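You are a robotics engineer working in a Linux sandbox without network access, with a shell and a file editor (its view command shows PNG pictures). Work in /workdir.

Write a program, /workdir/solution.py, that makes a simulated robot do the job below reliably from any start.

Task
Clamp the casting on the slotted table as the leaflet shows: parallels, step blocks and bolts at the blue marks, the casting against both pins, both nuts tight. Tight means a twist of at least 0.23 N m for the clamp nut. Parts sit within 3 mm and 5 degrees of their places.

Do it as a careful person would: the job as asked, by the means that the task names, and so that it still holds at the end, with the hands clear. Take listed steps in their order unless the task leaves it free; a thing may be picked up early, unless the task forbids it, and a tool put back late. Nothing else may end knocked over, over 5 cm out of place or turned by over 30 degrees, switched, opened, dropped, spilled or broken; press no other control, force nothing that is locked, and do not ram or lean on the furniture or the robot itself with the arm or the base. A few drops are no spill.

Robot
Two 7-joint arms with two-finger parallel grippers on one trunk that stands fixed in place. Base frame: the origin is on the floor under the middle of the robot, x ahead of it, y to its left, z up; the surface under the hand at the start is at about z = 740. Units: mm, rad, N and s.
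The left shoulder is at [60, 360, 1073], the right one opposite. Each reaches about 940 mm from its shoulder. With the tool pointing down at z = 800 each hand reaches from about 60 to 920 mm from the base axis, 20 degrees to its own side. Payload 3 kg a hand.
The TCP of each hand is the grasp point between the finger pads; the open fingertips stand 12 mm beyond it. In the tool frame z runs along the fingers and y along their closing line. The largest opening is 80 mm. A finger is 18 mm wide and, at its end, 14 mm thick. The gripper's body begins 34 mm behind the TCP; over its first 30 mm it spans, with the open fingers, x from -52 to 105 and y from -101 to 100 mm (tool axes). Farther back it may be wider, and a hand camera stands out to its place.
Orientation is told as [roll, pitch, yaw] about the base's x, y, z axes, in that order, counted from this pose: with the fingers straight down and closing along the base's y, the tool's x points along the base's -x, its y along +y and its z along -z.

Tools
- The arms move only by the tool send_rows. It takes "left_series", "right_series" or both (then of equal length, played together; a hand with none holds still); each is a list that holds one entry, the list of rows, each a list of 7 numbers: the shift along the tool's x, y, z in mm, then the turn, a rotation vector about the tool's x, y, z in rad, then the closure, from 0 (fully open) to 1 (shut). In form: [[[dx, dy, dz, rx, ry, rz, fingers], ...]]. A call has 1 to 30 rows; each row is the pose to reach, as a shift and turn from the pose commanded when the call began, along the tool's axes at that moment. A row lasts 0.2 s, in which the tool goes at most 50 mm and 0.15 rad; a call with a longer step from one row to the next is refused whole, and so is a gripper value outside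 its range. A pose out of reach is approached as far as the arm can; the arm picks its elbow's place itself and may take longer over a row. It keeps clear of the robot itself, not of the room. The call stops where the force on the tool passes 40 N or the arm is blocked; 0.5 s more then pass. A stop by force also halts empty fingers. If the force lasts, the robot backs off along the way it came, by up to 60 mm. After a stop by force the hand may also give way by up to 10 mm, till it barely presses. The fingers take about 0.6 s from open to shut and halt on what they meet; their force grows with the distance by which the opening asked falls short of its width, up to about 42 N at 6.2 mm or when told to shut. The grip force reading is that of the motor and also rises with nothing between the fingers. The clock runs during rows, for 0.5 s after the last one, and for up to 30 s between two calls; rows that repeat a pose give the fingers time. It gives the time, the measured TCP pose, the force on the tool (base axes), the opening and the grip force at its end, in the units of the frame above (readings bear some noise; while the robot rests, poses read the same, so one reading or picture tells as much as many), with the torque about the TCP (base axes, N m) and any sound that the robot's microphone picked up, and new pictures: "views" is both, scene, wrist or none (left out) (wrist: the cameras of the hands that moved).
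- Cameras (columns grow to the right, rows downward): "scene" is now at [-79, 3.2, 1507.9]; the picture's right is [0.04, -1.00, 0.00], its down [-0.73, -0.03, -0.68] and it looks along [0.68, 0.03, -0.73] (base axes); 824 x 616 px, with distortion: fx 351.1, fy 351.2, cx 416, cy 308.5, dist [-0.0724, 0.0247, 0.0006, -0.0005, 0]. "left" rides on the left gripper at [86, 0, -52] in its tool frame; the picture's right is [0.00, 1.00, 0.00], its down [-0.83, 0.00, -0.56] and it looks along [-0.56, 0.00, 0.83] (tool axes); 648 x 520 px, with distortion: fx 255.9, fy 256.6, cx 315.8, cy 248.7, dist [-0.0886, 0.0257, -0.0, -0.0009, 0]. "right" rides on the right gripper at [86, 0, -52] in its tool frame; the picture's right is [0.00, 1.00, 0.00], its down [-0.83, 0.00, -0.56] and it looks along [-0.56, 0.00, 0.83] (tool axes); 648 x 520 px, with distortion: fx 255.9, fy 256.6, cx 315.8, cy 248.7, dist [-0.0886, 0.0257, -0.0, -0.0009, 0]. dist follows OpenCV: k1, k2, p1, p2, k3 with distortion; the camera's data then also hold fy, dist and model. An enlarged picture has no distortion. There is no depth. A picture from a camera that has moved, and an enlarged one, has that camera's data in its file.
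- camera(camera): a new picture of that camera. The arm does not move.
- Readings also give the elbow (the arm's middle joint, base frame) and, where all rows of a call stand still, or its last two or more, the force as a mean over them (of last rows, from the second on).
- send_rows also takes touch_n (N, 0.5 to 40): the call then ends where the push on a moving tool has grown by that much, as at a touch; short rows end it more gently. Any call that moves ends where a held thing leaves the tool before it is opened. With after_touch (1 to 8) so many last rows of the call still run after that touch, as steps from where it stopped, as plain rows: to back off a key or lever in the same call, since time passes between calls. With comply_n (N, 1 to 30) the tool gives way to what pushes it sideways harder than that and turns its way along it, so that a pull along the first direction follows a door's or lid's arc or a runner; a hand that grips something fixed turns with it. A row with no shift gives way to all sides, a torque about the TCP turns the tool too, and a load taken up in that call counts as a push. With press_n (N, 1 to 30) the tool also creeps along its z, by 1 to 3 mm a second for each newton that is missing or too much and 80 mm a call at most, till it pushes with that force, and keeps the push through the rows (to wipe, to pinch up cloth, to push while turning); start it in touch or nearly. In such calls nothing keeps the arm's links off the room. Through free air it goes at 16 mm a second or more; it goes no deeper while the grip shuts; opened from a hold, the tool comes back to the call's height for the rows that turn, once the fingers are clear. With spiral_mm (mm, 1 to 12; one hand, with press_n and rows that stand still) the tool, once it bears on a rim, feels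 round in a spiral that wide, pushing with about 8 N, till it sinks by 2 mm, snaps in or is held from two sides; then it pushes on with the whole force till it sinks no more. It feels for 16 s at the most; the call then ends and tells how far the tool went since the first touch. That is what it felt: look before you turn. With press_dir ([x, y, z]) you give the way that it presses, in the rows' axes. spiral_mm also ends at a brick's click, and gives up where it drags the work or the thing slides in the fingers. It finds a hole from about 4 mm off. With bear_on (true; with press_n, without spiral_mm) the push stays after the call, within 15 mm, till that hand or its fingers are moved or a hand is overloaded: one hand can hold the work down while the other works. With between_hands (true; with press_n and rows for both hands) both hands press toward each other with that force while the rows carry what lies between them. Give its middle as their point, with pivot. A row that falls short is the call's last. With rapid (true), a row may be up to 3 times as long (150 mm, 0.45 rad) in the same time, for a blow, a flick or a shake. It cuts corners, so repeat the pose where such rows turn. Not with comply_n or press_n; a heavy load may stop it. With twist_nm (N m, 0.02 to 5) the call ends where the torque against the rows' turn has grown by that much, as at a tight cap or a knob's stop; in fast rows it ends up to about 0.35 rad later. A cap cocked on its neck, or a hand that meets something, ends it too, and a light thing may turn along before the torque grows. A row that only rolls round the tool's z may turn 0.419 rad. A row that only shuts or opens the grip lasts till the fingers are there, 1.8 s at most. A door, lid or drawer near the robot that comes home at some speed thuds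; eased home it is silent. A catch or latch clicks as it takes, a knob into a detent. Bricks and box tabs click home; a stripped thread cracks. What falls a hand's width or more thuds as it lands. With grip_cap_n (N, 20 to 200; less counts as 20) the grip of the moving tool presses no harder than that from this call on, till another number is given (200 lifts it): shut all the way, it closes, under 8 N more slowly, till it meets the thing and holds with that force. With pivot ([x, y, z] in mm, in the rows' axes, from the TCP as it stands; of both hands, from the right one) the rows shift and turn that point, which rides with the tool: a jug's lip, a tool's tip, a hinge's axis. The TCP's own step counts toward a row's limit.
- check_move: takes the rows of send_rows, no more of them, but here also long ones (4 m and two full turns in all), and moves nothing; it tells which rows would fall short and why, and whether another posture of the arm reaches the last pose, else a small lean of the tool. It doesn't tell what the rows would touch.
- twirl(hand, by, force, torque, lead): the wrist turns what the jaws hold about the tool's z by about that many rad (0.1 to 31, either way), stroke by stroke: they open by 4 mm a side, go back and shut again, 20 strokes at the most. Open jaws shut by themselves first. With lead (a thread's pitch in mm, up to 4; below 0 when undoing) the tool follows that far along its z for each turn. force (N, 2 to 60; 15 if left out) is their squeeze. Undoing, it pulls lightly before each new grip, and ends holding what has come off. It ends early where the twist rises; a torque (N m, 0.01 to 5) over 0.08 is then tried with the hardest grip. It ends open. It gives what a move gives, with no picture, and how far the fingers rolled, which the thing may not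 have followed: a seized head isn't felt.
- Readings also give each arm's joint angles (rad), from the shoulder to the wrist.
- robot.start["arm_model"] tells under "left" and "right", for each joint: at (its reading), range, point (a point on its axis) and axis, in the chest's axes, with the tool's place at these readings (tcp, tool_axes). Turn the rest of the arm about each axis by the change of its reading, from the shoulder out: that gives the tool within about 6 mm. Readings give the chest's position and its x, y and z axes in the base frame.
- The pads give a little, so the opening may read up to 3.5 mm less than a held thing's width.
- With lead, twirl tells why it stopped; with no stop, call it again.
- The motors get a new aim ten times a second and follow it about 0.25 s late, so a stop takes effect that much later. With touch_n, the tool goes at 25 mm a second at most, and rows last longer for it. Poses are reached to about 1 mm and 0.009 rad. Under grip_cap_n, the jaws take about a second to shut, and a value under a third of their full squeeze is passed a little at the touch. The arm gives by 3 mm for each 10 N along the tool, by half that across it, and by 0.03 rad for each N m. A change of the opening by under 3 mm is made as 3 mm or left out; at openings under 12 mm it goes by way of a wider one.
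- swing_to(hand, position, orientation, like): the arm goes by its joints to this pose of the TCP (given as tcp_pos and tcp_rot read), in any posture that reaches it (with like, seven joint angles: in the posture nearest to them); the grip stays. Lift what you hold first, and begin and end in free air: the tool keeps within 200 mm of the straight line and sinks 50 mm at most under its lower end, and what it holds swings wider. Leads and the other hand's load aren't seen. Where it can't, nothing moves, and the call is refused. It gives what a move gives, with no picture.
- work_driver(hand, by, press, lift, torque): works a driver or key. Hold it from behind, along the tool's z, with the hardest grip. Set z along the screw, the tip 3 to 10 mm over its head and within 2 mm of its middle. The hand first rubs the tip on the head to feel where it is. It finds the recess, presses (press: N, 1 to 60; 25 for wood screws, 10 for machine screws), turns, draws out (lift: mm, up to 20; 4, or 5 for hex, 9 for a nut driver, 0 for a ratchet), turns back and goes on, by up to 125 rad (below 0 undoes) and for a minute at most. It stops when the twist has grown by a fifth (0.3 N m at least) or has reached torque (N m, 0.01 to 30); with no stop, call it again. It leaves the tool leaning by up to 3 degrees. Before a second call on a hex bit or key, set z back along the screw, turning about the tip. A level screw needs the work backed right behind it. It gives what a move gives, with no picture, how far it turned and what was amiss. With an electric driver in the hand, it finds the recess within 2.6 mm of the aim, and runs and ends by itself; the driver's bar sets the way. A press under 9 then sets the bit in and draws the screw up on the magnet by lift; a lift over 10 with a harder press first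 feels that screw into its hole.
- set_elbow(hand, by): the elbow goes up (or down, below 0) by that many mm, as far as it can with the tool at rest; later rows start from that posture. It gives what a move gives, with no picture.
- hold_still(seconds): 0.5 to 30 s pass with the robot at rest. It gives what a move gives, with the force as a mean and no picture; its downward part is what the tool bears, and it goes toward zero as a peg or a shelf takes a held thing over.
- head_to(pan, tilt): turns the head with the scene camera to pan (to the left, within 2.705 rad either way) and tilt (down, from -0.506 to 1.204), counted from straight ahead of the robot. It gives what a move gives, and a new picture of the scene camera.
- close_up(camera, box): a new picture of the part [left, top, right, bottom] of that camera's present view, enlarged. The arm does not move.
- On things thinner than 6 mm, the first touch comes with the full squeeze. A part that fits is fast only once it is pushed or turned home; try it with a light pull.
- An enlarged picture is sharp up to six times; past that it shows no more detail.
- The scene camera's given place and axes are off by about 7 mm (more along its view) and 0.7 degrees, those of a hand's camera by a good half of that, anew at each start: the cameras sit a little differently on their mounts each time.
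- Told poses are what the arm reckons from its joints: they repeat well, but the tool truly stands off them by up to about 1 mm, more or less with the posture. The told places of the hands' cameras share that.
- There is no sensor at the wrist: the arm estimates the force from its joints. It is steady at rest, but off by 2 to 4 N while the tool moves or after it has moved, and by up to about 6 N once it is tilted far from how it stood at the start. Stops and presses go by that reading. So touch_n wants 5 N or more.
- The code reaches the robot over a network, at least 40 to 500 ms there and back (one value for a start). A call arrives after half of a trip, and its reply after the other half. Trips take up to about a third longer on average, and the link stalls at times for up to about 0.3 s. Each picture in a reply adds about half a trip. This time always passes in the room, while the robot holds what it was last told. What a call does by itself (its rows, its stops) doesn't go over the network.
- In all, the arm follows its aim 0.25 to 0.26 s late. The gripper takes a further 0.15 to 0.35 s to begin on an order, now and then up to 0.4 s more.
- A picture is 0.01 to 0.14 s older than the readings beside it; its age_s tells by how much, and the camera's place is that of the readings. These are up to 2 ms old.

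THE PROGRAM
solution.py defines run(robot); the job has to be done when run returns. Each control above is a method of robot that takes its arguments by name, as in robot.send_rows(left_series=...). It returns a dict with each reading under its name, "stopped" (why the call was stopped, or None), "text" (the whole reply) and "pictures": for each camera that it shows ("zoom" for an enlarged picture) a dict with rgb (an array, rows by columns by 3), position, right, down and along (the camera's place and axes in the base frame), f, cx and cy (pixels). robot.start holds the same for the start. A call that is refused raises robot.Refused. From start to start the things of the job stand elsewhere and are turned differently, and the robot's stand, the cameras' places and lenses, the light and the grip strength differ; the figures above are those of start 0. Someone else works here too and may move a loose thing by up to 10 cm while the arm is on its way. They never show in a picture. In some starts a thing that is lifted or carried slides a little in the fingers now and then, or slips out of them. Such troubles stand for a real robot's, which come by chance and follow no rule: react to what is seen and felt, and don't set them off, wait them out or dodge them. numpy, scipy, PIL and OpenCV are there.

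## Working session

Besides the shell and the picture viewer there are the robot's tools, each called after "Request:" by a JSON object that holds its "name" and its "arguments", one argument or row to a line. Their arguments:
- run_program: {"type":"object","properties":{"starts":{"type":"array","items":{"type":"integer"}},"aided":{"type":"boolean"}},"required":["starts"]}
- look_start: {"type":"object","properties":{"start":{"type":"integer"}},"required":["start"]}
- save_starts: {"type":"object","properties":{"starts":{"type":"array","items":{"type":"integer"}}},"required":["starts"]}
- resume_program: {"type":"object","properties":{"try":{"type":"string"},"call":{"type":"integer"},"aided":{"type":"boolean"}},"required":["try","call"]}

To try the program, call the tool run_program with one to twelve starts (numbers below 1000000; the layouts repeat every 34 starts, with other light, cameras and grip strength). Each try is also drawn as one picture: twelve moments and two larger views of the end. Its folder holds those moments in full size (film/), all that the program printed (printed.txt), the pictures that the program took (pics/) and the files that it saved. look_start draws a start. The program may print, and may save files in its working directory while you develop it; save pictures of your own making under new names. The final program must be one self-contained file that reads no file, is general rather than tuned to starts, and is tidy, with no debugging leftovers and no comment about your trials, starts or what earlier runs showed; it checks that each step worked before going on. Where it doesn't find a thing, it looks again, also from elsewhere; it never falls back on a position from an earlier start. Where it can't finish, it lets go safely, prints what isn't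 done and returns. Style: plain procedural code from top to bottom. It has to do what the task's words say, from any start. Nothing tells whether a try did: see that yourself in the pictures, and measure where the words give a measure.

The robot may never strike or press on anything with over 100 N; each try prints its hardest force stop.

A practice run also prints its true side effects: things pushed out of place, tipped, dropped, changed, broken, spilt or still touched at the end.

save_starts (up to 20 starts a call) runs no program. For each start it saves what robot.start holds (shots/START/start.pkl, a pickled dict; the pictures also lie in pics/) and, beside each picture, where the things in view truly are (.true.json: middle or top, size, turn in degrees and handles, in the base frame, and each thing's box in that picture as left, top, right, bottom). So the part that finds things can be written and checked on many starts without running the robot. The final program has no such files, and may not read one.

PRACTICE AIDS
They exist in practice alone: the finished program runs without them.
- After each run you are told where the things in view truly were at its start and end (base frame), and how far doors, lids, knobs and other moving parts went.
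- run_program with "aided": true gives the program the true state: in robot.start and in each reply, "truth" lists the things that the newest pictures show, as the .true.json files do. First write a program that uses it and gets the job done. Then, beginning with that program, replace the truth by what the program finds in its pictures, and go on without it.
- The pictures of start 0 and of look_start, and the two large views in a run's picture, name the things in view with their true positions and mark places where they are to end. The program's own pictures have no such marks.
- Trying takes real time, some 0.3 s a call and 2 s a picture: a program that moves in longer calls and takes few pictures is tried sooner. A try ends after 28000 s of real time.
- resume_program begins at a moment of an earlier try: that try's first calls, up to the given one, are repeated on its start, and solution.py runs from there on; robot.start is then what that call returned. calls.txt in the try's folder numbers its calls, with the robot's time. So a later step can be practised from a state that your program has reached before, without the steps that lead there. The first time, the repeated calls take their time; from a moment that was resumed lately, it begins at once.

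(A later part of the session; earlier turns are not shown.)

```bash
cd /workdir && ls && cat build.sh && wc -l src/*
```

```text
bak
body.py
body_survey.py
build.sh
cal0.pkl
cal0.py
cal1.py
dev.py
devutil.py
e1.py
e2.py
e3.py
e4.py
ed.py
l.txt
lg.sh
lib0.py
lm.py
m.png
m2.png
m3.png
mc.py
mc2.py
meas.py
meas2.py
mont.py
o1.txt
o2.txt
off.py
pics
pm.py
replay.py
runs
shots
show.py
solution.py
src
src_bak25
src_bak27
start0
summ.py
t1.py
t10.py
t11.py
t12.py
t13.py
t14.py
t15.py
t15a.out
t15b.out
t16.py
t17.py
t18.py
t19.py
t2.py
t20.pkl
t20.py
t21.py
t22.py
t23.py
t24.py
t25.py
t26.py
t27.py
t28.pkl
t28.py
t29.py
t3.py
t30.py
t31.py
t32.py
t4.py
t5.py
t6.py
t7.py
t8.out
t8.py
t9.py
#!/bin/bash
cd /workdir; cat src/*.py > solution.py; [ "$1" = final ] || cat dev.py >> solution.py; python3 -c "import solution"
  200 src/10_shapes.py
  229 src/20_vision.py
  341 src/25_find.py
  306 src/30_motion.py
  224 src/40_plan.py
  698 src/50_job.py
 1998 total
```

```bash
cd /workdir && cat src/50_job.py
```

```text
# ---------------------------------------------------------------- keeping track of the bench

def centre_of(part):
    return apply(part.pose, SHAPES[part.kind].centre)


def add_part(kind, pose, grade):
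    """Note a part, unless it is known already."""
    part = Record(kind=kind, pose=pose, grade=grade, step=None, tight=None)
    if not any(other.kind == kind and norm(centre_of(other) - centre_of(part)) < 8 for other in job.parts):
        job.parts.append(part)


def forget(part):
    job.parts = [other for other in job.parts if other is not part]


def loose_parts():
    return [part for part in job.parts if not part.step]


def missing_kinds(grade=0.55):
    """A kind for each part that has not been seen this well."""
    sure = [part.kind for part in job.parts if part.step or part.grade > grade]
    return [kind for kind in SHAPES for _ in range(2 - (kind == "casting") - sure.count(kind))]


def in_full_view(part, view):
    points, eye = apply(part.pose, SHAPES[part.kind].points), view.camera[:3, 3]
    clear = in_picture(view, project(view, points))
    for shape, pose, margin in in_the_way(view, table_and_parts(part)):
        clear &= ~hidden_by(shape, apply(inv(pose), points), apply(inv(pose), eye), margin)
    return clear.mean() > 0.65


def take_stock(views, focus=None):
    """Bring the list of loose parts up to date with these views; a doubtful part may prove to be of another kind."""
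    for view in views:
        mark_foreground(view)
    for part in loose_parts():
        if part is not focus and not all(in_full_view(part, view) for view in views):
            continue
        others = table_and_parts(part)
        spots = centre_of(part)[:2] + np.mgrid[-15:15.1:2.5, -15:15.1:2.5].reshape(2, -1).T
        if part is focus:
            offers = [(part.kind, *search_part(part.kind, views, spots, others, [part.pose]))]
        else:
            offers = [(part.kind, *fit_part(part.kind, part.pose, views, others))]
        if offers[0][2] < 0.75:
            offers += [(kind, *search_part(kind, views, spots, others)) for kind in dict.fromkeys(missing_kinds())]
        kind, pose, grade = max(offers, key=lambda offer: offer[2] + 0.05 * (offer[0] == part.kind))
        part.kind, part.pose, part.grade = kind, settled(kind, pose, views[-1]), grade
        if grade < 0.4:
            forget(part)
    for kind, pose, grade in find_parts(views, missing_kinds(0.72), parts_about() + job.decoys):
        add_part(kind, settled(kind, pose, views[-1]), grade)


def survey(point, swing=0):
    """Take stock of a wide piece of the bench, once it is known where the tray on that side is."""
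    hand, side = nearer_hand(point), "left" if point[1] > job.table[1, 3] else "right"
    views = look_at(hand, point, 440, 260, [(swing - 15 * HANDS[hand], 82), (swing + 20 * HANDS[hand], 58)])
    note_bench(views)
    find_tray(side, views)
    if side in job.trays:
        take_stock(views)


def beside_table(x, y):
    return job.table[:3, 3] + [x - 15, y, -30]


def get_bearings():
    """Find the table, calibrate the hand cameras on it, then find the leaflet, the trays and the parts."""
    for hand in HANDS:
        park(hand)
    for pan, tilt in ((0.0, 0.82), (0.25, 0.9), (-0.25, 0.75)):
        table, score = table_from_marks(make_view(command("head_to", pan=pan, tilt=tilt)["pictures"]["scene"], "scene"))
        if score < 0.15:
            continue
        job.table = table
        views = [view for hand in HANDS
                 for view in look_at(hand, table[:3, 3], 250, 115, [(0, 45), (-55, 60), (55, 60)])]
        if calibrate_cameras(views):
            break
    else:
        raise Trouble("the slotted table was not found")
    learn_mat_colour(views)
    for hand in reversed(HANDS):
        if job.leaflet is None:
            find_leaflet(look_at(hand, beside_table(245, 0), 520, 300, [(0, 55)])[0])
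        for swing in (0, 35, -35):
            if hand not in job.trays:
                survey(beside_table(0, 300 * HANDS[hand]), swing)


def nearer_hand(point):
    return min(HANDS, key=lambda hand: norm(point - job.shoulders[hand]) - 60 * (hand == job.working))


def look_closely(part):
    hand = nearer_hand(centre_of(part))
    return look_at(hand, centre_of(part), 210, 85, [(40 * HANDS[hand], 52), (-30 * HANDS[hand], 66)])


def find_loose_part(kind, side):
    """A part of this kind, seen from close by: one that lies on the table, or else one from this side of it."""
    places = ((0, 300), (-85, 0), (0, -300), (0, 0), (130, 0), (0, 550), (0, -550), (-200, 250), (-200, -250))
    looks = [(x, y * side, swing) for swing in (0, 50) for x, y in places]
    for _ in range(30):
        offers = [part for part in loose_parts() if part.kind == kind]
        if offers:
            part = max(offers, key=lambda part: on_table(centre_of(part)) + 3 * min(part.grade, 0.6)
                       + 0.1 * np.tanh(side * (part.pose[1, 3] - job.table[1, 3]) / 200))
            point = centre_of(part)
            take_stock(look_closely(part), part)
            for part in loose_parts():
                if part.kind == kind and norm(centre_of(part) - point) < 20:
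                    return part
        elif looks:
            x, y, swing = looks.pop(0)
            if x or y:
                survey(beside_table(x, y), swing)
            else:
                inspect_table(swing)
    raise Trouble(f"no {kind} was found")


# ---------------------------------------------------------------- taking and setting down

def in_slot(part):
    """Whether a part is a bolt that stands in one of the table's slots."""
    foot = part.pose[:3, 3]
    return part.kind == "bolt" and part.pose[2, 2] > 0.95 and on_table(foot) and foot[2] < job.table[2, 3] - 10


def pick_up(part, plan):
    """Check from above that the part is still there, take it and lift it."""
    hand, shape, others = plan.hand, SHAPES[part.kind], table_and_parts(part)
    set_fingers(hand, plan.opening)
    travel(hand, shift(z=45) @ part.pose @ plan.tool)
    view = picture_of(hand, centre_of(part), shape.radius + 20)
    fits = [fit_shape(shape, part.pose, [view], reaches, (1, 1, 0.5, 1, 1, 1.5), others=among(others))
            for reaches in ((2, 1.5, 1, 1), (3.5, 2.5, 1.5, 1))]
    pose, share = max(fits, key=lambda fit: fit[1])
    if share < 0.35:
        raise Trouble(f"the {part.kind} is not where it was")
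    part.pose = settled(part.kind, pose, view)
    job.failed_grips.append(part.pose @ plan.tool)
    for height, step in ((24, 10), (12, 4), (0, 2.5)):
        if feel(hand, shift(z=height) @ part.pose @ plan.tool, step, 8):
            raise Trouble(f"the fingers met something at the {part.kind}")
    set_fingers(hand, 0)
    if not -3.8 < opening_of(hand) - plan.width < 1.5:
        set_fingers(hand, plan.opening)
        raise Trouble(f"the fingers did not close on the {part.kind}")
    job.held, job.grip, job.hold = part, plan, inv(plan.tool)
    if not in_slot(part) and feel(hand, shift(z=25) @ tool_of(hand), 3.0, 15):
        let_go(hand)
        raise Trouble(f"the {part.kind} did not come free")
    job.failed_grips.clear()


def measure_hold(view):
    """Find how the held part sits in the fingers; it may have slid since it was taken."""
    shape, axes = SHAPES[job.held.kind], view.tool[:3, :3]
    tilted = [view.tool @ turn("y", tilt) @ job.hold for tilt in np.arange(-30, 30.1, 2)]
    slides = np.mgrid[-12:12.1:0.8, -0.8:0.9:0.8, -8:16.1:0.8].reshape(3, -1).T @ axes.T
    fingers = in_the_way(view, margin=0.3)
    starts = [view.tool @ job.hold]
    starts += likely_poses(shape, starts, slides, view, fingers, 2)
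    starts += likely_poses(shape, tilted, slides, view, fingers, 8)
    fits = [fit_shape(shape, start, [view], reaches, (0.7, 0.5, 0.7, 0.5, 1.5, 0.5), axes, lambda _: fingers)
            for start in starts for reaches in ((1.2, 1, 0.7, 0.5), (3, 2, 1.2, 0.7, 0.5))]
    changes = np.minimum([misplacement(job.held.kind, pose, starts[0]) for pose, _ in fits], (4, 5))
    pose, share = fits[np.argmax([share for _, share in fits] - changes @ [0.025, 0.03])]
    if share < 0.4:
        raise Trouble(f"the {job.held.kind} cannot be made out in the fingers")
    job.hold = inv(view.tool) @ pose
    view.load = [(shape, pose)]
    return share


def measure_table(views):
    """The motion that takes the table from where it is reckoned to be to where these views show it."""
    others = parts_about()
    table, share = fit_shape(TABLE, job.table, views, (2.5, 2, 1.5, 1, 0.7), (1.5, 1.5, 1, 0.3, 0.3, 0.5),
                             others=among(others))
    if share < 0.35:
        raise Trouble("the table is not where it was")
    return table @ inv(job.table)


def held_pose(hand):
    return tool_of(hand) @ job.hold


def carry(hand, pose, step=5.0, touch=8.0):
    """Move the held part straight to a pose; tells whether it met something."""
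    return feel(hand, pose @ inv(job.hold), step, touch)


def line_up(hand, pose):
    """Bring the held part exactly to a pose in free air."""
    for height in (3.0, 1.5, 0.5, 0.0):
        if carry(hand, shift(z=height) @ pose):
            raise Trouble(f"the {job.held.kind} met something")
        if height < 2 and norm((held_pose(hand) - pose)[:2, 3]) < 0.2:
            break


def lower(hand, goal, step=0.7, touch=6.0):
    """Lower the held part till it touches; gives its height above the goal."""
    carry(hand, shift(z=-touch) @ goal, step, touch)
    return held_pose(hand)[2, 3] - goal[2, 3]


def let_go(hand, gap=4.0):
    """Open the fingers by so much on each side of the held part."""
    job.held.pose = held_pose(hand)
    job.held = None
    set_fingers(hand, job.grip.width + 2 * gap)


def hover_over(hand, goal, height):
    """Hold the part above its goal, and give the goal as the hand's camera shows it."""
    travel(hand, shift(z=height) @ goal @ inv(job.hold))
    view = picture_of(hand, apply(goal, SHAPES[job.held.kind].centre) + [0, 0, height / 2], 55)
    measure_hold(view)
    return measure_table([view]) @ goal, view


def set_down(hand, goal, gap=4.0):
    """Stand the held part on what is under its goal."""
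    line_up(hand, shift(z=3) @ goal)
    if lower(hand, goal) > 3:
        raise Trouble(f"something is under the {job.held.kind}")
    let_go(hand, gap)


def stop_over(part):
    """Take a part to a free spot, where it is out of the way and nearer to upright."""
    plan = plan_stopover(part)
    pick_up(part, plan)
    travel(plan.hand, shift(z=20) @ plan.goal @ inv(job.hold))
    measure_hold(picture_of(plan.hand, apply(held_pose(plan.hand), SHAPES[part.kind].centre), 50))
    set_down(plan.hand, plan.goal)
    rise(plan.hand, 45)


def put_aside(hand):
    """Stand the held part on a free spot, the way up that it was to go."""
    part, heights = job.held, grown(height_map(furniture() + parts_about()), 2)
    attitude = pose_of(axes=job.grip.goal[:3, :3])
    foot = apply(attitude, SHAPES[part.kind].corners)[:, 2].min()
    goals = [shift(*spot) @ turn("z", yaw) @ shift(z=-foot) @ attitude
             for spot in free_spots(part) for yaw in range(0, 360, 30)]
    for goal in sorted(goals, key=lambda goal: strain(hand, goal @ inv(job.hold))):
        tool = goal @ inv(job.hold)
        if headroom(heights, apply(tool, hand_points(job.grip.width + 19))) > -8 and within_reach(hand, [tool]):
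            travel(hand, shift(z=35) @ tool)
            break
    lower(hand, shift(z=-200) @ held_pose(hand), 2.0)
    let_go(hand)


# ---------------------------------------------------------------- seeing whether parts sit in their places

def misplacement(kind, pose, goal):
    """How far a part is from its goal, in mm and degrees."""
    shape = SHAPES[kind]
    poses = np.array(lookalikes(kind, pose))
    turns = angle_between(poses[:, :3, 2], goal[:3, 2])
    if kind not in ROUND:
        turns = np.maximum(turns, angle_between(poses[:, :3, 0], goal[:3, 0]))
    return norm(apply(pose, shape.centre) - apply(goal, shape.centre)), turns.min()


def gap_at_pins(casting):
    """The wider of the gaps between the casting and the two pins."""
    return -apply(inv(job.table) @ casting.pose, [(30, 0, 12), (-30, 0, 12)])[:, 0].min()


def sits_in_place(part, step, views, slack=0.0):
    """Measure a part near a step's place against the table as the same views show it, and judge it.

    The margin kept from the 3 mm and 5 degrees allowed shrinks when a step keeps missing it.
    """
    shape, others, local = SHAPES[part.kind], table_and_parts(part), measure_table(views)
    seated = min(lookalikes(part.kind, local @ job.table @ step.pose), key=lambda pose: norm(pose - part.pose))
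    turned = [turned_about(seated, apply(seated, shape.centre), turn("z", yaw))
              for yaw in ([0] if part.kind in ROUND else range(-12, 13, 3))]
    shifts = np.mgrid[-12:12.1, -12:12.1, 0:1].reshape(3, -1).T
    starts = [seated] + likely_poses(shape, turned, shifts, views[0], in_the_way(views[0], others), 3)
    fits = [fit_shape(shape, start, views, reaches, (2, 2, 0.2, 0.3, 0.3, 3), others=among(others))
            for start in starts for reaches in ((3, 2, 1.5, 1, 0.7), (1, 1, 0.7))]
    pose, share = max(fits, key=lambda fit: fit[1] - 0.015 * min(misplacement(part.kind, fit[0], seated)[0], 5))
    if share < (0.58 if part.kind == "bolt" else 0.4):      # a slot's edges look much like a shank's
        return False
    part.pose = inv(local) @ pose
    distance, angle = misplacement(part.kind, pose, seated)
    patience = 0.3 * np.clip(job.misses.count(step.name) - 1, 0, 2)
    if part.kind == "casting" and gap_at_pins(part) > 0.6 + patience:
        return False
    slack = max(slack, patience)
    return distance < LIMITS.get(part.kind, 2.2) + slack and angle < 3.2 + 2 * slack


def check_placed(hand, part, step):
    """Rise from a part that was let go, and see whether it sits in its place."""
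    rise(hand, 45)
    return sits_in_place(part, step, [picture_of(hand, centre_of(part), 60)])


def lying_on(step):
    """The parts that have to come off, the topmost last, before a step can be done again."""
    above = [part for part in job.parts if part.step and part.kind == NEXT_LAYER.get(step.kind)
             and part.step.pose[1, 3] * step.pose[1, 3] >= 0]
    return above + [higher for part in above for higher in lying_on(part.step)]


def look_at_table(swing):
    """Views of the whole table. If it has moved, what is on it has moved along, and it is looked at again."""
    for _ in range(2):
        views = look_at(job.working, job.table[:3, 3] + 20 * UP, 290, 150, [(swing - 35, 55), (swing + 35, 55)])
        others = parts_about()
        fits = [fit_shape(TABLE, start, views, reaches, (8, 8, 0.01, 0.01, 0.01, 3), others=among(others))
                for start in (job.table, table_from_marks(views[0])[0]) if start is not None
                for reaches in ((2, 1.5, 1), (10, 6, 4, 2, 1.5, 1))]
        table, share = max(fits, key=lambda fit: fit[1])
        if share < 0.4:
< truncated lines 334-365 >
...offset in ((0, 0), (1.2, 0), (-1.2, 0), (0, 1.2), (0, -1.2)):
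        aim = shift(*tool_of(hand)[:2, :2] @ offset) @ goal
        line_up(hand, shift(z=mouth + 2.5) @ aim)
        if not carry(hand, shift(z=mouth - 7) @ aim, 0.5, 7.0):
            return aim
    raise Trouble(f"the {job.held.kind} does not find its way in")


def place_block(hand, goal, step):
    set_down(hand, hover_over(hand, goal, 14)[0])


def place_parallel(hand, goal, step):
    """Opening fingers spring wide, so beside the other parallel it is set down short and pushed into place."""
    part, inward = job.held, -job.table[:3, 0] * np.sign(step.pose[0, 3])
    goal, _ = hover_over(hand, goal, 14)
    if job.grip.width > 12 or not any(other.step for other in job.parts):
        return set_down(hand, goal)
    set_down(hand, shift(*-8 * inward) @ goal, 2.0)
    distance = (goal - part.pose)[:3, 3] @ inward
    gap = (opening_of(hand) - 10) / 2
    start = tool_of(hand)
    for reach in (distance - 1, distance + gap, distance):
        feel(hand, shift(*reach * inward) @ start, 1.0, 8)
    part.pose = shift(*distance * inward) @ part.pose


def place_pin(hand, goal, step):
    goal, _ = hover_over(hand, goal, 26)
    if lower(hand, feel_into_place(hand, goal, 12), 1.0, 11.0) > 2.5:
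        raise Trouble("the pin does not go into its hole")
    let_go(hand)


def place_casting(hand, goal, step):
    """Set the casting down just short of the pins, then push it against them with the near finger."""
    forward = job.table[:3, 0]
    set_down(hand, shift(*-1.2 * forward) @ hover_over(hand, goal, 24)[0])
    start = tool_of(hand)
    if not feel(hand, shift(*14 * forward) @ start, 0.5, 6):
        raise Trouble("the casting does not come up against the pins")
    move(hand, shift(*forward) @ start)


def turn_of_head(pose, view):
    """By how many degrees a view shows a bolt's square head to be turned from this pose."""
    fits = [fit_shape(BOLT_HEAD, pose @ turn("z", yaw), [view], (2, 1.5, 1, 0.7, 0.5), (1, 1, 1, 0.1, 0.1, 8),
                      pose[:3, :3], lambda _: [(BOLT_SHANK, pose, -0.4)]) for yaw in range(-40, 41, 10)]
    votes = [np.exp(25 * share + 4j * np.radians(bearing((inv(pose) @ head)[:3, 0])))
             for head, share in fits + [(pose, 0.5)]]
    return np.degrees(np.angle(sum(votes))) / 4


def enter_slot(hand, goal, step):
    """Feel the table's top with the held bolt's head, then slide the head into the slot from the front."""
    forward, outward = job.table[:3, 0], job.table[:3, 1] * np.sign(step.pose[1, 3])
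    on_top = shift(*(-55 * forward + 22 * outward + 19 * UP))
    for aside, above in ((0, 0.75), (0, 1.25), (0, 0.25), (0.6, 0.75), (-0.6, 0.75)):
        stand, view = hover_over(hand, on_top @ goal, 12)
        job.hold = job.hold @ turn("z", turn_of_head(held_pose(hand), view))
        line_up(hand, shift(z=4) @ stand)
        height = lower(hand, stand, 0.4)
        if abs(height) > 3.7:
            raise Trouble("the bolt does not meet the table's top")
        end = shift(*aside * outward + (height + above) * UP) @ inv(on_top) @ stand
        mouth = shift(*-84 * forward) @ end
        carry(hand, shift(z=6) @ held_pose(hand))
        carry(hand, shift(z=25) @ mouth)
        line_up(hand, mouth)
        if not carry(hand, shift(*18 * forward) @ mouth, 1.0, 7.0) and not carry(hand, end, 3.0, 14.0):
            return
        carry(hand, shift(*-10 * forward) @ mouth, 3.0, 20.0)
    raise Trouble("the bolt does not go into its slot")


def place_bolt(hand, goal, step):
    """Slide the bolt to its mark, from the front or from where it stands in its slot."""
    forward = job.table[:3, 0]
    if in_slot(job.held):
        carry(hand, shift(*forward * ((goal - job.held.pose)[:3, 3] @ forward)) @ held_pose(hand), 2.0, 14.0)
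    else:
        enter_slot(hand, goal, step)
    let_go(hand)


def over_bolt(hand, goal):
    """Look at the bolt past the held part; gives the goal as seen, and the way from there to the bolt's top."""
    bolts = [part for part in job.parts if part.kind == "bolt" and part.step]
    bolt = min(bolts, key=lambda part: norm(centre_of(part) - goal[:3, 3]))
    mouth = apply(bolt.pose, [0, 0, 87])[2] - goal[2, 3]
    tool = goal @ inv(job.hold)
    overhang = np.max((apply(goal, SHAPES[job.held.kind].corners) - centre_of(bolt)) @ tool[:3, 0])
    aside = shift(*-unit(tool[:3, 0] * [1, 1, 0]) * max(0.0, overhang - 10))
    seen, view = hover_over(hand, aside @ goal, mouth + 14)
    local = seen @ inv(aside @ goal)
    pose, share = fit_shape(SHAPES["bolt"], local @ bolt.pose, [view], (3, 2, 1.5, 1, 0.7, 0.5),
                            (1.5, 0.7, 0.1, 0.3, 0.3, 0.1), job.table[:3, :3], among(table_and_parts(bolt)))
    if share < 0.25:
        raise Trouble("the bolt is not where it was")
    goal = local @ goal
    return goal, np.r_[(apply(pose, [0, 0, 87]) - goal[:3, 3])[:2], mouth]


def place_strap(hand, goal, step):
    goal, top = over_bolt(hand, goal)
    forward = job.table[:3, 0]
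    if lower(hand, feel_into_place(hand, shift(*forward * (top @ forward)) @ goal, top[2]), 1.0) > 2.5:
        raise Trouble("the strap does not go down over the bolt")
    let_go(hand)


def place_washer(hand, goal, step):
    """The fingertips reach below the washer, so it is let go before they touch the strap."""
    goal, top = over_bolt(hand, goal)
    goal = feel_into_place(hand, shift(*top[:2]) @ goal, top[2])
    if carry(hand, shift(z=3.5) @ goal, 1.0, 6.0) and held_pose(hand)[2, 3] > goal[2, 3] + 6:
        raise Trouble("the washer does not go down over the bolt")
    let_go(hand)


def place_nut(hand, goal, step):
    """Set the nut on its bolt, turn it back a little, then forward, and try it with a light pull."""
    goal, top = over_bolt(hand, goal)
    line_up(hand, shift(*top + 2 * UP) @ goal)
    if abs(lower(hand, shift(*top) @ goal, 0.5) + 0.8) > 2.5:
        raise Trouble("the nut does not meet the bolt's top")
    start, axis = tool_of(hand), held_pose(hand)[:3, 3]
    follow(hand, [turned_about(start, axis, turn("z", angle)) for angle in range(5, 51, 5)])
    follow(hand, [shift(z=-PITCH * angle / 360) @ turned_about(start, axis, turn("z", 50 - angle))
                  for angle in range(5, 101, 5)], twist_nm=0.7)
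    start = tool_of(hand)
    if not feel(hand, shift(z=9) @ start, 0.5, 7):
        raise Trouble("the nut has not caught the thread")
    move(hand, start)
    nut = job.held
    let_go(hand)
    nut.pose = shift(*top[:2] / 2, top[2] - PITCH / 4) @ goal


def stroke(hand, nut, start, angle, **options):
    """Grip a nut anew with the hardest grip and turn it by an angle; tells whether the hand was stopped.

    The open hand makes the first degrees, so that the wrist's own friction does not count as twist.
    """
    move(hand, start @ turn("z", -5))
    move(hand, start)
    set_fingers(hand, 0)
    if not 24 < opening_of(hand) < 30:
        set_fingers(hand, 38)
        forget(nut)
        raise Trouble("the nut is not on its bolt")
    stopped = roll(hand, angle, 12, **options)
    set_fingers(hand, 38)
    roll(hand, -angle_between(tool_of(hand)[:3, 0], start[:3, 0]), 22)
    return stopped


def gap_under(nut):
    """How far a nut is seen to stand above its seat."""
    views, others = look_closely(nut), table_and_parts(nut)
    seat = measure_table(views) @ job.table @ nut.step.pose
    fits = [fit_shape(SHAPES["nut"], shift(z=height) @ seat, views, (2, 1.5, 1, 0.7), (1.5, 1.5, 2, 0.3, 0.3, 0.1),
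                      others=among(others)) for height in (0, 2, 4, 6, 8)]
    pose, share = max(fits, key=lambda fit: fit[1])
    if share < 0.4:
        forget(nut)
        raise Trouble("the nut is not on its bolt")
    return max(0.0, pose[2, 3] - seat[2, 3])


def tighten(nut):
    """Run a nut down and on till the hardest grip slips on it; then see that it stands the twist and is down.

    The arm's reading of the twist is too unsteady to find the seat by, so the turns are counted.
    """
    seat = np.r_[nut.pose[:2, 3], (job.table @ nut.step.pose)[2, 3]]
    hand = min(HANDS, key=lambda hand: lean_for_nut(hand, seat) + (hand != job.working))
    lean = lean_for_nut(hand, seat)
    sweep = 100 if lean else 172
    start = on_nut(hand, seat, lean, sweep / 2)
    take_over(hand)
    set_fingers(hand, 38)
    if norm(tool_of(hand)[:3, 3] - start[:3, 3]) > 15:
        travel(hand, shift(z=28) @ start)
        if feel(hand, start, 2.5, 8):
            raise Trouble("the fingers met something at the nut")
    angle = (nut.pose[2, 3] - seat[2] + BOLT_PLAY) / PITCH * 360
    strokes = int(angle / sweep) + 1
    for _ in range(strokes):
        stroke(hand, nut, start, angle / strokes)
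    twisted = any(stroke(hand, nut, start, 90, twist_nm=TWIST) for _ in range(4))
    rise(hand, 45)
    nut.pose[2, 3] = seat[2] + gap_under(nut)
    if nut.pose[2, 3] > seat[2] + 1.2:
        raise Trouble("the nut is not down on its washer")
    nut.tight = twisted


# ---------------------------------------------------------------- the job

# The leaflet's steps: a kind of part, its place on the table, and how it gets there.
STEPS = [Record(kind=kind, name=name, pose=pose, place=place) for kind, name, pose, place in (
    ("parallel", "back parallel", shift(14.3) @ turn("z", 90), place_parallel),
    ("parallel", "front parallel", shift(-14.3) @ turn("z", 90), place_parallel),
    ("pin", "right pin", shift(33, -30, -12), place_pin),
    ("pin", "left pin", shift(33, 30, -12), place_pin),
    ("casting", "casting", shift(0, 0, 18) @ turn("z", 90), place_casting),
    ("bolt", "left bolt", shift(0, 60, -19), place_bolt),
    ("bolt", "right bolt", shift(0, -60, -19), place_bolt),
    ("block", "right step block", shift(-12, -99), place_block),
    ("block", "left step block", shift(-12, 99), place_block),
    ("strap", "left strap", shift(0, 69, 42) @ turn("z", 90), place_strap),
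    ("strap", "right strap", shift(0, -69, 42) @ turn("z", -90), place_strap),
    ("washer", "right washer", shift(0, -60, 55), place_washer),
    ("washer", "left washer", shift(0, 60, 55), place_washer),
    ("nut", "right nut", shift(0, -60, 60), place_nut),     # first: its twist draws the casting toward the pins
    ("nut", "left nut", shift(0, 60, 60), place_nut))]
NEXT_LAYER = {"parallel": "casting", "pin": "casting", "casting": "strap", "bolt": "strap", "block": "strap",
              "strap": "washer", "washer": "nut"}
LIMITS = {"bolt": 1.3, "washer": 2.7, "nut": 2.7}       # the bolt sets the place of strap, washer and nut


def do_step(step):
    """Bring a part to a step's place; one that lies badly is first put down in a better way."""
    park(job.working)
    part = find_loose_part(step.kind, np.sign(step.pose[1, 3]) or -1)
    goal = job.table @ step.pose
    distance, angle = misplacement(part.kind, part.pose, goal)
    if step.kind == "nut" and distance < 9 and angle < 4:
        part.step, part.pose = step, shift(z=max(0.0, part.pose[2, 3] - goal[2, 3])) @ goal
    elif step.kind != "casting" and distance < 4 and angle < 5 and sits_in_place(part, step, look_closely(part)):
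        part.step = step
    else:
        spare = shift(z=2.5 * (step.kind == "washer"))
        plan = plan_move(part, lookalikes(step.kind, spare @ goal), final=True)
        if plan is None:
            return stop_over(part)
        pick_up(part, plan)
        step.place(plan.hand, inv(spare) @ plan.goal, step)
        if step.kind != "nut" and not check_placed(plan.hand, part, step):
            job.misses.append(step.name)
            raise Trouble(f"the {step.name} does not sit in its place")
        part.step = step


def steps_left():
    return [step for step in STEPS if not any(part.step is step for part in job.parts)]


def slack_nuts():
    return [part for part in job.parts if part.kind == "nut" and part.step and part.tight is None]


def go_on():
    """Do the next thing: tighten a nut, clear what is in the next step's way, or take that step."""
    if slack_nuts():
        return tighten(slack_nuts()[0])
    step = steps_left()[0]
    for part in lying_on(step):
        part.step, part.grade = None, 0.6
    strays = [part for part in loose_parts() if on_table(centre_of(part)) and not in_slot(part)]
    if [part.kind for part in strays] in ([], [step.kind]):
        return do_step(step)
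    part = max(strays, key=lambda part: centre_of(part)[2])
    take_stock(look_closely(part), part)
    if any(part is other for other in job.parts):
        stop_over(part)


def release():
    """Put down what the working hand holds, and get it clear."""
    hand = job.working
    if job.held and not feel(hand, shift(z=30) @ tool_of(hand), 3.0, 15):
        put_aside(hand)
    elif job.held:
        let_go(hand)
    rise(hand, 45)


def work():
    """Go through the steps. After a mishap, see how things lie now and carry on from there."""
    mishap, failures, inspected = None, 0, False
    for _ in range(70):
        try:
            if mishap is not None:
                release()
                survey(np.r_[np.clip(mishap[:2], (450, -500), (800, 500)), BENCH_Z])
                inspect_table((0, 35, -35, 15)[failures - 1])
                mishap = None
            elif steps_left() or slack_nuts():
                go_on()
                failures, inspected = 0, False
            elif inspected:
                return
            else:
                inspect_table()
                inspected = True
        except Trouble as trouble:
            print(f"Mishap: {trouble}.")
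            mishap, failures = tool_of(job.working)[:3, 3], failures + 1
            if failures == 5:
                break
    raise Trouble("too many mishaps")


def begin(robot):
    start = robot.start
    job.robot, job.readings, job.working = robot, start, "right"
    job.closure = {hand: 0.0 for hand in HANDS}
    job.table = job.leaflet = job.held = None
    job.bench = np.zeros(MAP_SIZE, np.uint8)
    job.parts, job.decoys, job.failed_grips, job.misses = [], [], [], []
    job.trays, job.mount_error, job.mat_colour, job.wood_colour = {}, {}, {}, {}
    chest = pose_of(start["chest position"], np.transpose(start["chest axes"]))
    job.shoulders = {hand: apply(chest, start["arm_model"][hand]["point"][1]) for hand in HANDS}
    job.mounts = {hand: inv(tool_of(hand)) @ make_view(start["pictures"][hand], hand).told for hand in HANDS}


def run(robot):
    begin(robot)
    try:
        get_bearings()
        work()
    except Trouble as trouble:
        print(f"Giving up: {trouble}.")
    try:
        release()
        park(job.working)
    except Trouble as trouble:
        print(f"The hand is not clear: {trouble}.")
    undone = [f"the {step.name} is not in its place" for step in steps_left()]
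    undone += [f"the {part.step.name} may not be tight" for part in job.parts
               if part.kind == "nut" and part.step and not part.tight]
    print("Not done: " + "; ".join(undone) + "." if undone else "The casting is clamped.")
```

```bash
cd /workdir && sed -n 330,368p src/50_job.py; cat src/40_plan.py
```

```text
                for start in (job.table, table_from_marks(views[0])[0]) if start is not None
                for reaches in ((2, 1.5, 1), (10, 6, 4, 2, 1.5, 1))]
        table, share = max(fits, key=lambda fit: fit[1])
        if share < 0.4:
            break
        for part in job.parts:
            if on_table(centre_of(part)):
                part.pose = table @ inv(job.table) @ part.pose
        moved, job.table = norm((table - job.table)[:3, 3]), table
        if moved < 15:
            break
    return views


def inspect_table(swing=0):
    """Look the table over: has a part left its place, has a lost one fallen on it?"""
    views = look_at_table(swing)
    for part in [part for part in job.parts if part.step]:
        above = lying_on(part.step)
        if above and part.kind not in ("casting", "block", "strap"):
            continue
        if not (sits_in_place(part, part.step, views, 0.7) or sits_in_place(part, part.step, look_closely(part), 0.7)):
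            print(f"The {part.step.name} seems to be out of its place.")
            if all(other.kind != "nut" for other in [part] + above):
                part.step, part.grade = None, 0.5
    take_stock(views)
    for kind in dict.fromkeys(missing_kinds()):
        if found := find_on_table(kind, views):
            add_part(kind, *found)


# ---------------------------------------------------------------- putting each kind of part in its place

def feel_into_place(hand, goal, mouth):
    """Start the held part into a hole, or over a bolt, that it meets at the height of mouth above the goal."""
    for offset in ((0, 0), (1.2, 0), (-1.2, 0), (0, 1.2), (0, -1.2)):
        aim = shift(*tool_of(hand)[:2, :2] @ offset) @ goal
        line_up(hand, shift(z=mouth + 2.5) @ aim)
        if not carry(hand, shift(z=mouth - 7) @ aim, 0.5, 7.0):


# ---------------------------------------------------------------- choosing a grip

# Where the pads may squeeze a part: the axis along which they close, and the box between them.
# A box without length stands for a cylinder, which may be taken from any side.
PINCHES = {
    "parallel": [(axis, (-37.9, 37.9, -4.9, 4.9, 0, 18)) for axis in range(3)],
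    "casting": [(1, (-42, 42, -25.9, 25.9, 0, 24)), (2, (-15, 15, -15, 15, 0, 33)), (1, (0, 0, -16.8, 16.8, 24, 33))],
    "block": [(1, (-12, 24, -12, 12, 0, 28)), (1, (0, 24, -12, 12, 0, 42)), (0, (-24, 24, -12, 12, 0, 14)),
              (0, (-12, 24, -12, 12, 14, 28)), (0, (0, 24, -12, 12, 28, 42)), (2, (0, 24, -12, 12, 0, 42)),
              (2, (-12, 0, -12, 12, 0, 28)), (2, (-24, -12, -12, 12, 0, 14))],
    "strap": [(1, (-30, 39, -13, 13, 0, 13)), (2, (8, 39, -13, 13, 0, 13))],
    "pin": [(1, (0, 0, -7.2, 7.2, 13, 45))],
    "bolt": [(1, (0, 0, -4.9, 4.9, 70, 86)), (1, (0, 0, -4.3, 4.3, 8, 38)),     # pads catch at the thread's end
             (0, (-8.8, 8.8, -7, 7, 0, 6)), (1, (-7, 7, -8.8, 8.8, 0, 6))],
    "washer": [(1, (0, 0, -12.4, 12.4, 0, 5))],
    "nut": [(1, (0, 0, -14.2, 14.2, 4, 16))],
}
# The turns about its middle that leave a part looking the same.
SYMMETRIES = {
    "parallel": [turn("z", yaw) @ turn("x", roll) for yaw in (0, 180) for roll in (0, 180)],
    "casting": [turn("z", yaw) for yaw in (0, 180)],
    "block": [np.eye(4)],
    "strap": [np.eye(4)],
    "pin": [turn("z", yaw) for yaw in range(0, 360, 15)],
    "bolt": [turn("z", yaw) for yaw in range(0, 360, 90)],
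    "washer": [turn("z", yaw) @ turn("x", roll) for yaw in range(0, 360, 15) for roll in (0, 180)],
    "nut": [turn("z", yaw) for yaw in range(0, 360, 15)],
}
# The sides that may be up when a part is put down on the way, by how many quarter turns they leave.
STAGES = {
    "parallel": [[(0, 0, 1), (0, 0, -1)], [(0, 1, 0), (0, -1, 0)]],
    "casting": [[(0, 0, 1)], [(1, 0, 0), (-1, 0, 0)], [(0, 1, 0), (0, -1, 0), (0, 0, -1)]],
    "block": [[(0, 0, 1)], [(0, 1, 0), (0, -1, 0), (-1, 0, 0)]],
    "strap": [[(0, 0, 1)], [(-1, 0, 0)], [(0, 1, 0), (0, -1, 0), (0, 0, -1)]],
    "pin": [[(0, 0, 1)], [(1, 0, 0), (-1, 0, 0)]],
    "bolt": [[(0, 0, 1)], [(1, 0, 0), (-1, 0, 0)]],
    "washer": [[(0, 0, 1), (0, 0, -1)]],
    "nut": [[(0, 0, 1)], [(1, 0, 0), (-1, 0, 0)]],
}
# From how steep a tilt a part settles by itself onto the side that it is put down on.
SETTLING = {"parallel": 12, "casting": 9, "block": 15, "strap": 0, "pin": 0, "bolt": 0, "washer": 30, "nut": 28}


def lookalikes(kind, pose):
    return [pose @ turned_about(np.eye(4), SHAPES[kind].centre, symmetry) for symmetry in SYMMETRIES[kind]]


def ways_to_grip(part):
    """The attitudes in which the hand may come at a part, each with its pad contact; all in the part's frame."""
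    up, ways = part.pose[2, :3], []
    level = 0.0 if part.kind == "bolt" and up[2] > 0.9 else bearing(up)
    for axis, limits in PINCHES[part.kind]:
        low, high = np.reshape(limits, (3, 2)).T.astype(float)
        width, cylinder = high[axis] - low[axis], low[0] == high[0]
        low[axis] = high[axis] = (low[axis] + high[axis]) / 2
        face = np.stack(np.meshgrid(*[np.linspace(a, b, int(b - a) + 1) for a, b in zip(low, high)]), -1).reshape(-1, 3)
        for spin in range(0, 360, 15) if cylinder else (0, 180):
            closing = apply(turn("z", level + spin), np.eye(3)[1]) if cylinder else np.eye(3)[axis] * (1 - spin / 90)
            if abs(closing @ up) > 0.45:
                continue
            down = unit(closing * (closing @ up) - up)
            square = [side * sign for side in np.eye(3) for sign in (1, -1) if abs(side @ closing) < 0.01]
            nearest = max(square, key=lambda side: side @ down)
            if cylinder and nearest @ down < 0.71:
                nearest = np.cross(closing, UP)
            for pitch in range(0, 360, 5):
                approach = apply(turn(closing, pitch), nearest)
                if approach @ up < -0.57:
                    ways.append(Record(axes=np.c_[np.cross(closing, approach), closing, approach], face=face,
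                                       width=width, cylinder=cylinder, spots=None))
    return ways


def clear_spots(way, part, maps):
    """The places for the TCP at which a way to grip has a good hold and room, with their costs and openings."""
    shape = SHAPES[part.kind]
    face, balance = way.face @ way.axes, shape.balance @ way.axes
    middle = np.clip(shape.balance, way.face.min(0), way.face.max(0)) @ way.axes
    spots = np.array([middle + [x, 0, z] for x in (0, -3, 3, -6, 6, -9, 9, -13, 13, -18, 18, -25, 25)
                      for z in np.arange(-60, 12, 1.0 if way.width > 60 or part.kind == "washer" else 1.5)])
    spots = spots[(spots[:, 2] > face[:, 2].min() - 10) & (spots[:, 2] < face[:, 2].min() + 32)]
    points = shape.points @ way.axes
    bulges = points[abs(points[:, 1] - middle[1]) > way.width / 2 + 2] - spots[:, None]
    spots = spots[~np.any((abs(bulges[..., 0]) < 9) & (abs(bulges[..., 2] - 2.75) < 9.25), 1)]
    on_pad = face - spots[:, None]
    touch = ramp(np.minimum(9 - abs(on_pad[..., 0]), 9.25 - abs(on_pad[..., 2] - 2.75)), 0, 4 if way.cylinder else 2)
    area = touch.sum(1) * (12 if way.cylinder else 1) + 1e-6
    lever = (touch @ face / (touch.sum(1)[:, None] + 1e-6) - balance) * [1, 0, 1] @ way.axes.T
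    sideways = norm(np.cross(lever, part.pose[2, :3]), axis=1) + norm(lever[:, :2], axis=1)
    costs = 50 / np.sqrt(area) + 0.15 * sideways + 0.03 * norm(lever, axis=1)
    costs += way.cylinder * 0.3 * abs(on_pad[..., 0].mean(1)) * abs(way.axes[2, 2])
    best = np.argsort(costs)[:160]
    best = best[area[best] > 16]
    spots, costs = spots[best] @ way.axes.T, costs[best]
    tools = apply(part.pose, spots), part.pose[:3, :3] @ way.axes
    costs += crowding(maps.bare, *tools, finger_points(way.width)) + crowding(maps.full_wide, *tools, PALM_SKIN)
    for failed in job.failed_grips:
        distances = norm(tools[0] - failed[:3, 3], axis=1)
        costs += 2 * (distances < 5) + 1.5 * (distances < 40) * (abs(tools[1][:, 1] @ failed[:3, 1]) > 0.95)
    spots, costs, tools = spots[costs < 100], costs[costs < 100], (tools[0][costs < 100], tools[1])
    openings = np.minimum(way.width + np.array([12, 20, 6]), 80)
    extra = np.array([crowding(maps.full, *tools, finger_points(opening)) + cost
                      for opening, cost in zip(openings, (0, 0.3, 1.5))])
    costs += extra.min(0) + 2 * (way.width > 70)
    return spots[costs < 100], costs[costs < 100], openings[extra.argmin(0)][costs < 100]


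def crowding(maps, positions, axes, points):
    """The cost of the points' nearness to things, for each position of the tool; 100 is a collision."""
    points = np.float32(points @ axes.T) + np.float32(positions[:, None])
    tight, wide = (headroom(heights, points) for heights in maps)
    return 100 * (tight < 0.7) + 1.5 * ramp(-tight, -2.5, -0.7) + 1.5 * ramp(-wide, -2.5, 0)


def on_nut(hand, seat, lean, angle):
    """The tool's pose on a seated nut, leaning away from the shoulder and then turned back by an angle."""
    yaw = bearing(seat - job.shoulders[hand]) - 45 * HANDS[hand] * (lean == 0)
    return shift(*seat + 11 * UP) @ turn("z", yaw + angle) @ turn("y", -lean) @ POINTING_DOWN @ shift(z=-7)


def lean_for_nut(hand, seat):
    """The least lean of the hand with which an arm reaches a nut all through a stroke."""
    return next((lean for lean in (0, 5, 10, 15, 20) if posture(hand, on_nut(hand, seat, lean, 50))[0] < 704), 25)


def plan_move(part, goals, final=False):
    """The easiest way for either hand to take a part and set it in one of the goal poses, or None."""
    bare = height_map(furniture() + parts_about(part))
    full = np.maximum(bare, height_map([(SHAPES[part.kind], part.pose)]))
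    maps = Record(bare=(grown(bare, 1), grown(bare, 3)), full=(grown(full, 1), np.maximum(full, grown(bare, 3))),
                  bare_wide=(grown(bare, 5), grown(bare, 8)), full_wide=(grown(full, 5), grown(full, 8)))
    ways = [way for way in ways_to_grip(part) if not (final and way.cylinder and part.kind == "casting")]
    if not ways:
        return None
    grips = np.array([pose_of(way.face.mean(0), way.axes) for way in ways])
    picks, places = part.pose @ grips, np.array(goals)[:, None] @ grips
    steepest, stations = 20 if final and part.kind == "bolt" else 55, [places]
    if final and part.kind == "nut":
        seat = goals[0][:3, 3]
        steepest = 4 + min(lean_for_nut(hand, seat) for hand in HANDS)
        stations = [turned_about(places, seat, turn("z", angle)) for angle in (50, -50)]
    leans = [angle_between(tools[..., :3, 2], -UP) for tools in (picks, places)]
    fixed = (leans[0] / 22) ** 2 + (leans[1] / 18) ** 2
    fixed += 100 * (leans[1] > steepest) + 100 * (abs(places[..., 2, 1]) > 0.3)
    effort = np.array([fixed + strain(hand, picks) + strain(hand, np.array(stations)).max(0)
                       + 0.5 * (hand != job.working) + 3 * ramp(-HANDS[hand] * picks[:, 1, 3], 0, 250)
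                       for hand in HANDS])
    plans = []
    for index in np.argsort(effort, axis=None)[:1500]:
        side, goal, number = np.unravel_index(index, effort.shape)
        way, cost = ways[number], effort[side, goal, number]
        if cost >= 100 or len(plans) >= 40:
            break
        if way.spots is None:
            way.spots, way.costs, way.openings = clear_spots(way, part, maps)
        if len(way.spots):
            tools = apply(goals[goal], way.spots), goals[goal][:3, :3] @ way.axes
            costs = cost + way.costs + crowding(maps.bare_wide, *tools, PALM_SKIN)
            costs += crowding(maps.bare, *tools, finger_points(min(way.width + 4, 80)))
            costs += np.minimum(3, crowding(maps.bare, *tools, finger_points(min(way.width + 19, 80))))
            if final and part.kind == "nut":
                costs += 100 * (norm(way.spots[:, :2], axis=1) > 3.5)
            best = costs.argmin()
            if costs[best] < 100:
                plans.append(Record(cost=costs[best], hand=list(HANDS)[side], goal=goals[goal], width=way.width,
                                    tool=pose_of(way.spots[best], way.axes), opening=way.openings[best]))
    for plan in sorted(plans, key=lambda plan: plan.cost)[:20]:
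        pick, place = part.pose @ plan.tool, plan.goal @ plan.tool
        if within_reach(plan.hand, [shift(z=60) @ pick, pick, shift(z=60) @ pick, shift(z=60) @ place, place]):
            return plan
    return None


def free_spots(part):
    """Level places with much room around them, in easy reach of both hands; the best first."""
    heights = height_map(furniture() + parts_about(part))
    uneven = grown(heights, 1) - grown(heights, -1) > 1
    room = cv2.distanceTransform(job.bench * ~(uneven | (heights > BENCH_Z + 13)), cv2.DIST_L2, 3)
    cells = np.argwhere(room[::10, ::10] > SHAPES[part.kind].radius + 18) * 10
    spots = np.c_[cells + MAP_CORNER, heights[tuple(cells.T)]]
    reach = np.max([norm(spots[:, :2] - shoulder[:2], axis=1) for shoulder in job.shoulders.values()], 0)
    costs = np.maximum(reach, 640) - 2 * np.minimum(room[tuple(cells.T)], 80)
    costs += 0.1 * norm(spots - part.pose[:3, 3], axis=1)
    chosen = []
    while len(chosen) < 3 and len(spots) and costs.min() < np.inf:
        chosen.append(spots[costs.argmin()])
        costs[norm(spots - chosen[-1], axis=1) < 90] = np.inf
    return chosen


def poses_on(spot, kind, up, yaws):
    """Poses in which a part rests on a spot, with one of its directions up."""
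    shape = SHAPES[kind]
    attitude = turn("x", 180) if up[2] < -0.999 else aligning(up, UP)
    resting = shift(z=-apply(attitude, shape.corners - shape.centre)[:, 2].min()) @ attitude @ shift(*-shape.centre)
    return [shift(*spot) @ turn("z", yaw) @ resting for yaw in yaws]


def plan_stopover(part):
    """A move to a free spot that leaves a part nearer to upright, or at least turned and easier to get at."""
    now, spots = part.pose[2, :3], free_spots(part)
    for ups in STAGES[part.kind] + [[now]]:
        if part.kind in ROUND and ups[0][2] == 0:
            ups = apply(turn("z", bearing(now)), ups)
        gaps = angle_between(np.array(ups), now)
        tilts = {0, SETTLING[part.kind] * (gaps.min() > 45)}
        for spot in spots:
            offers = []
            for tilt in tilts:
                tilted = [apply(turn(unit(np.cross(up, now)), tilt), up) for up in ups]
                goals = [goal for up in tilted for goal in poses_on(spot, part.kind, up, range(0, 360, 15))]
                if gaps.min() < 20 and ups[0][2] < 1:
                    goals = [goal for goal in goals if abs(bearing((goal @ inv(part.pose))[:3, 0]) - 90) < 45]
                plan = plan_move(part, goals)
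                if plan:
                    offers.append((plan.cost + tilt / 6, plan))
            if offers:
                return min(offers, key=lambda offer: offer[0])[1]
    if part.grade < 0.55:
        forget(part)
        job.decoys.append((SHAPES[part.kind], part.pose))
    raise Trouble(f"no way to get hold of the {part.kind}")
```

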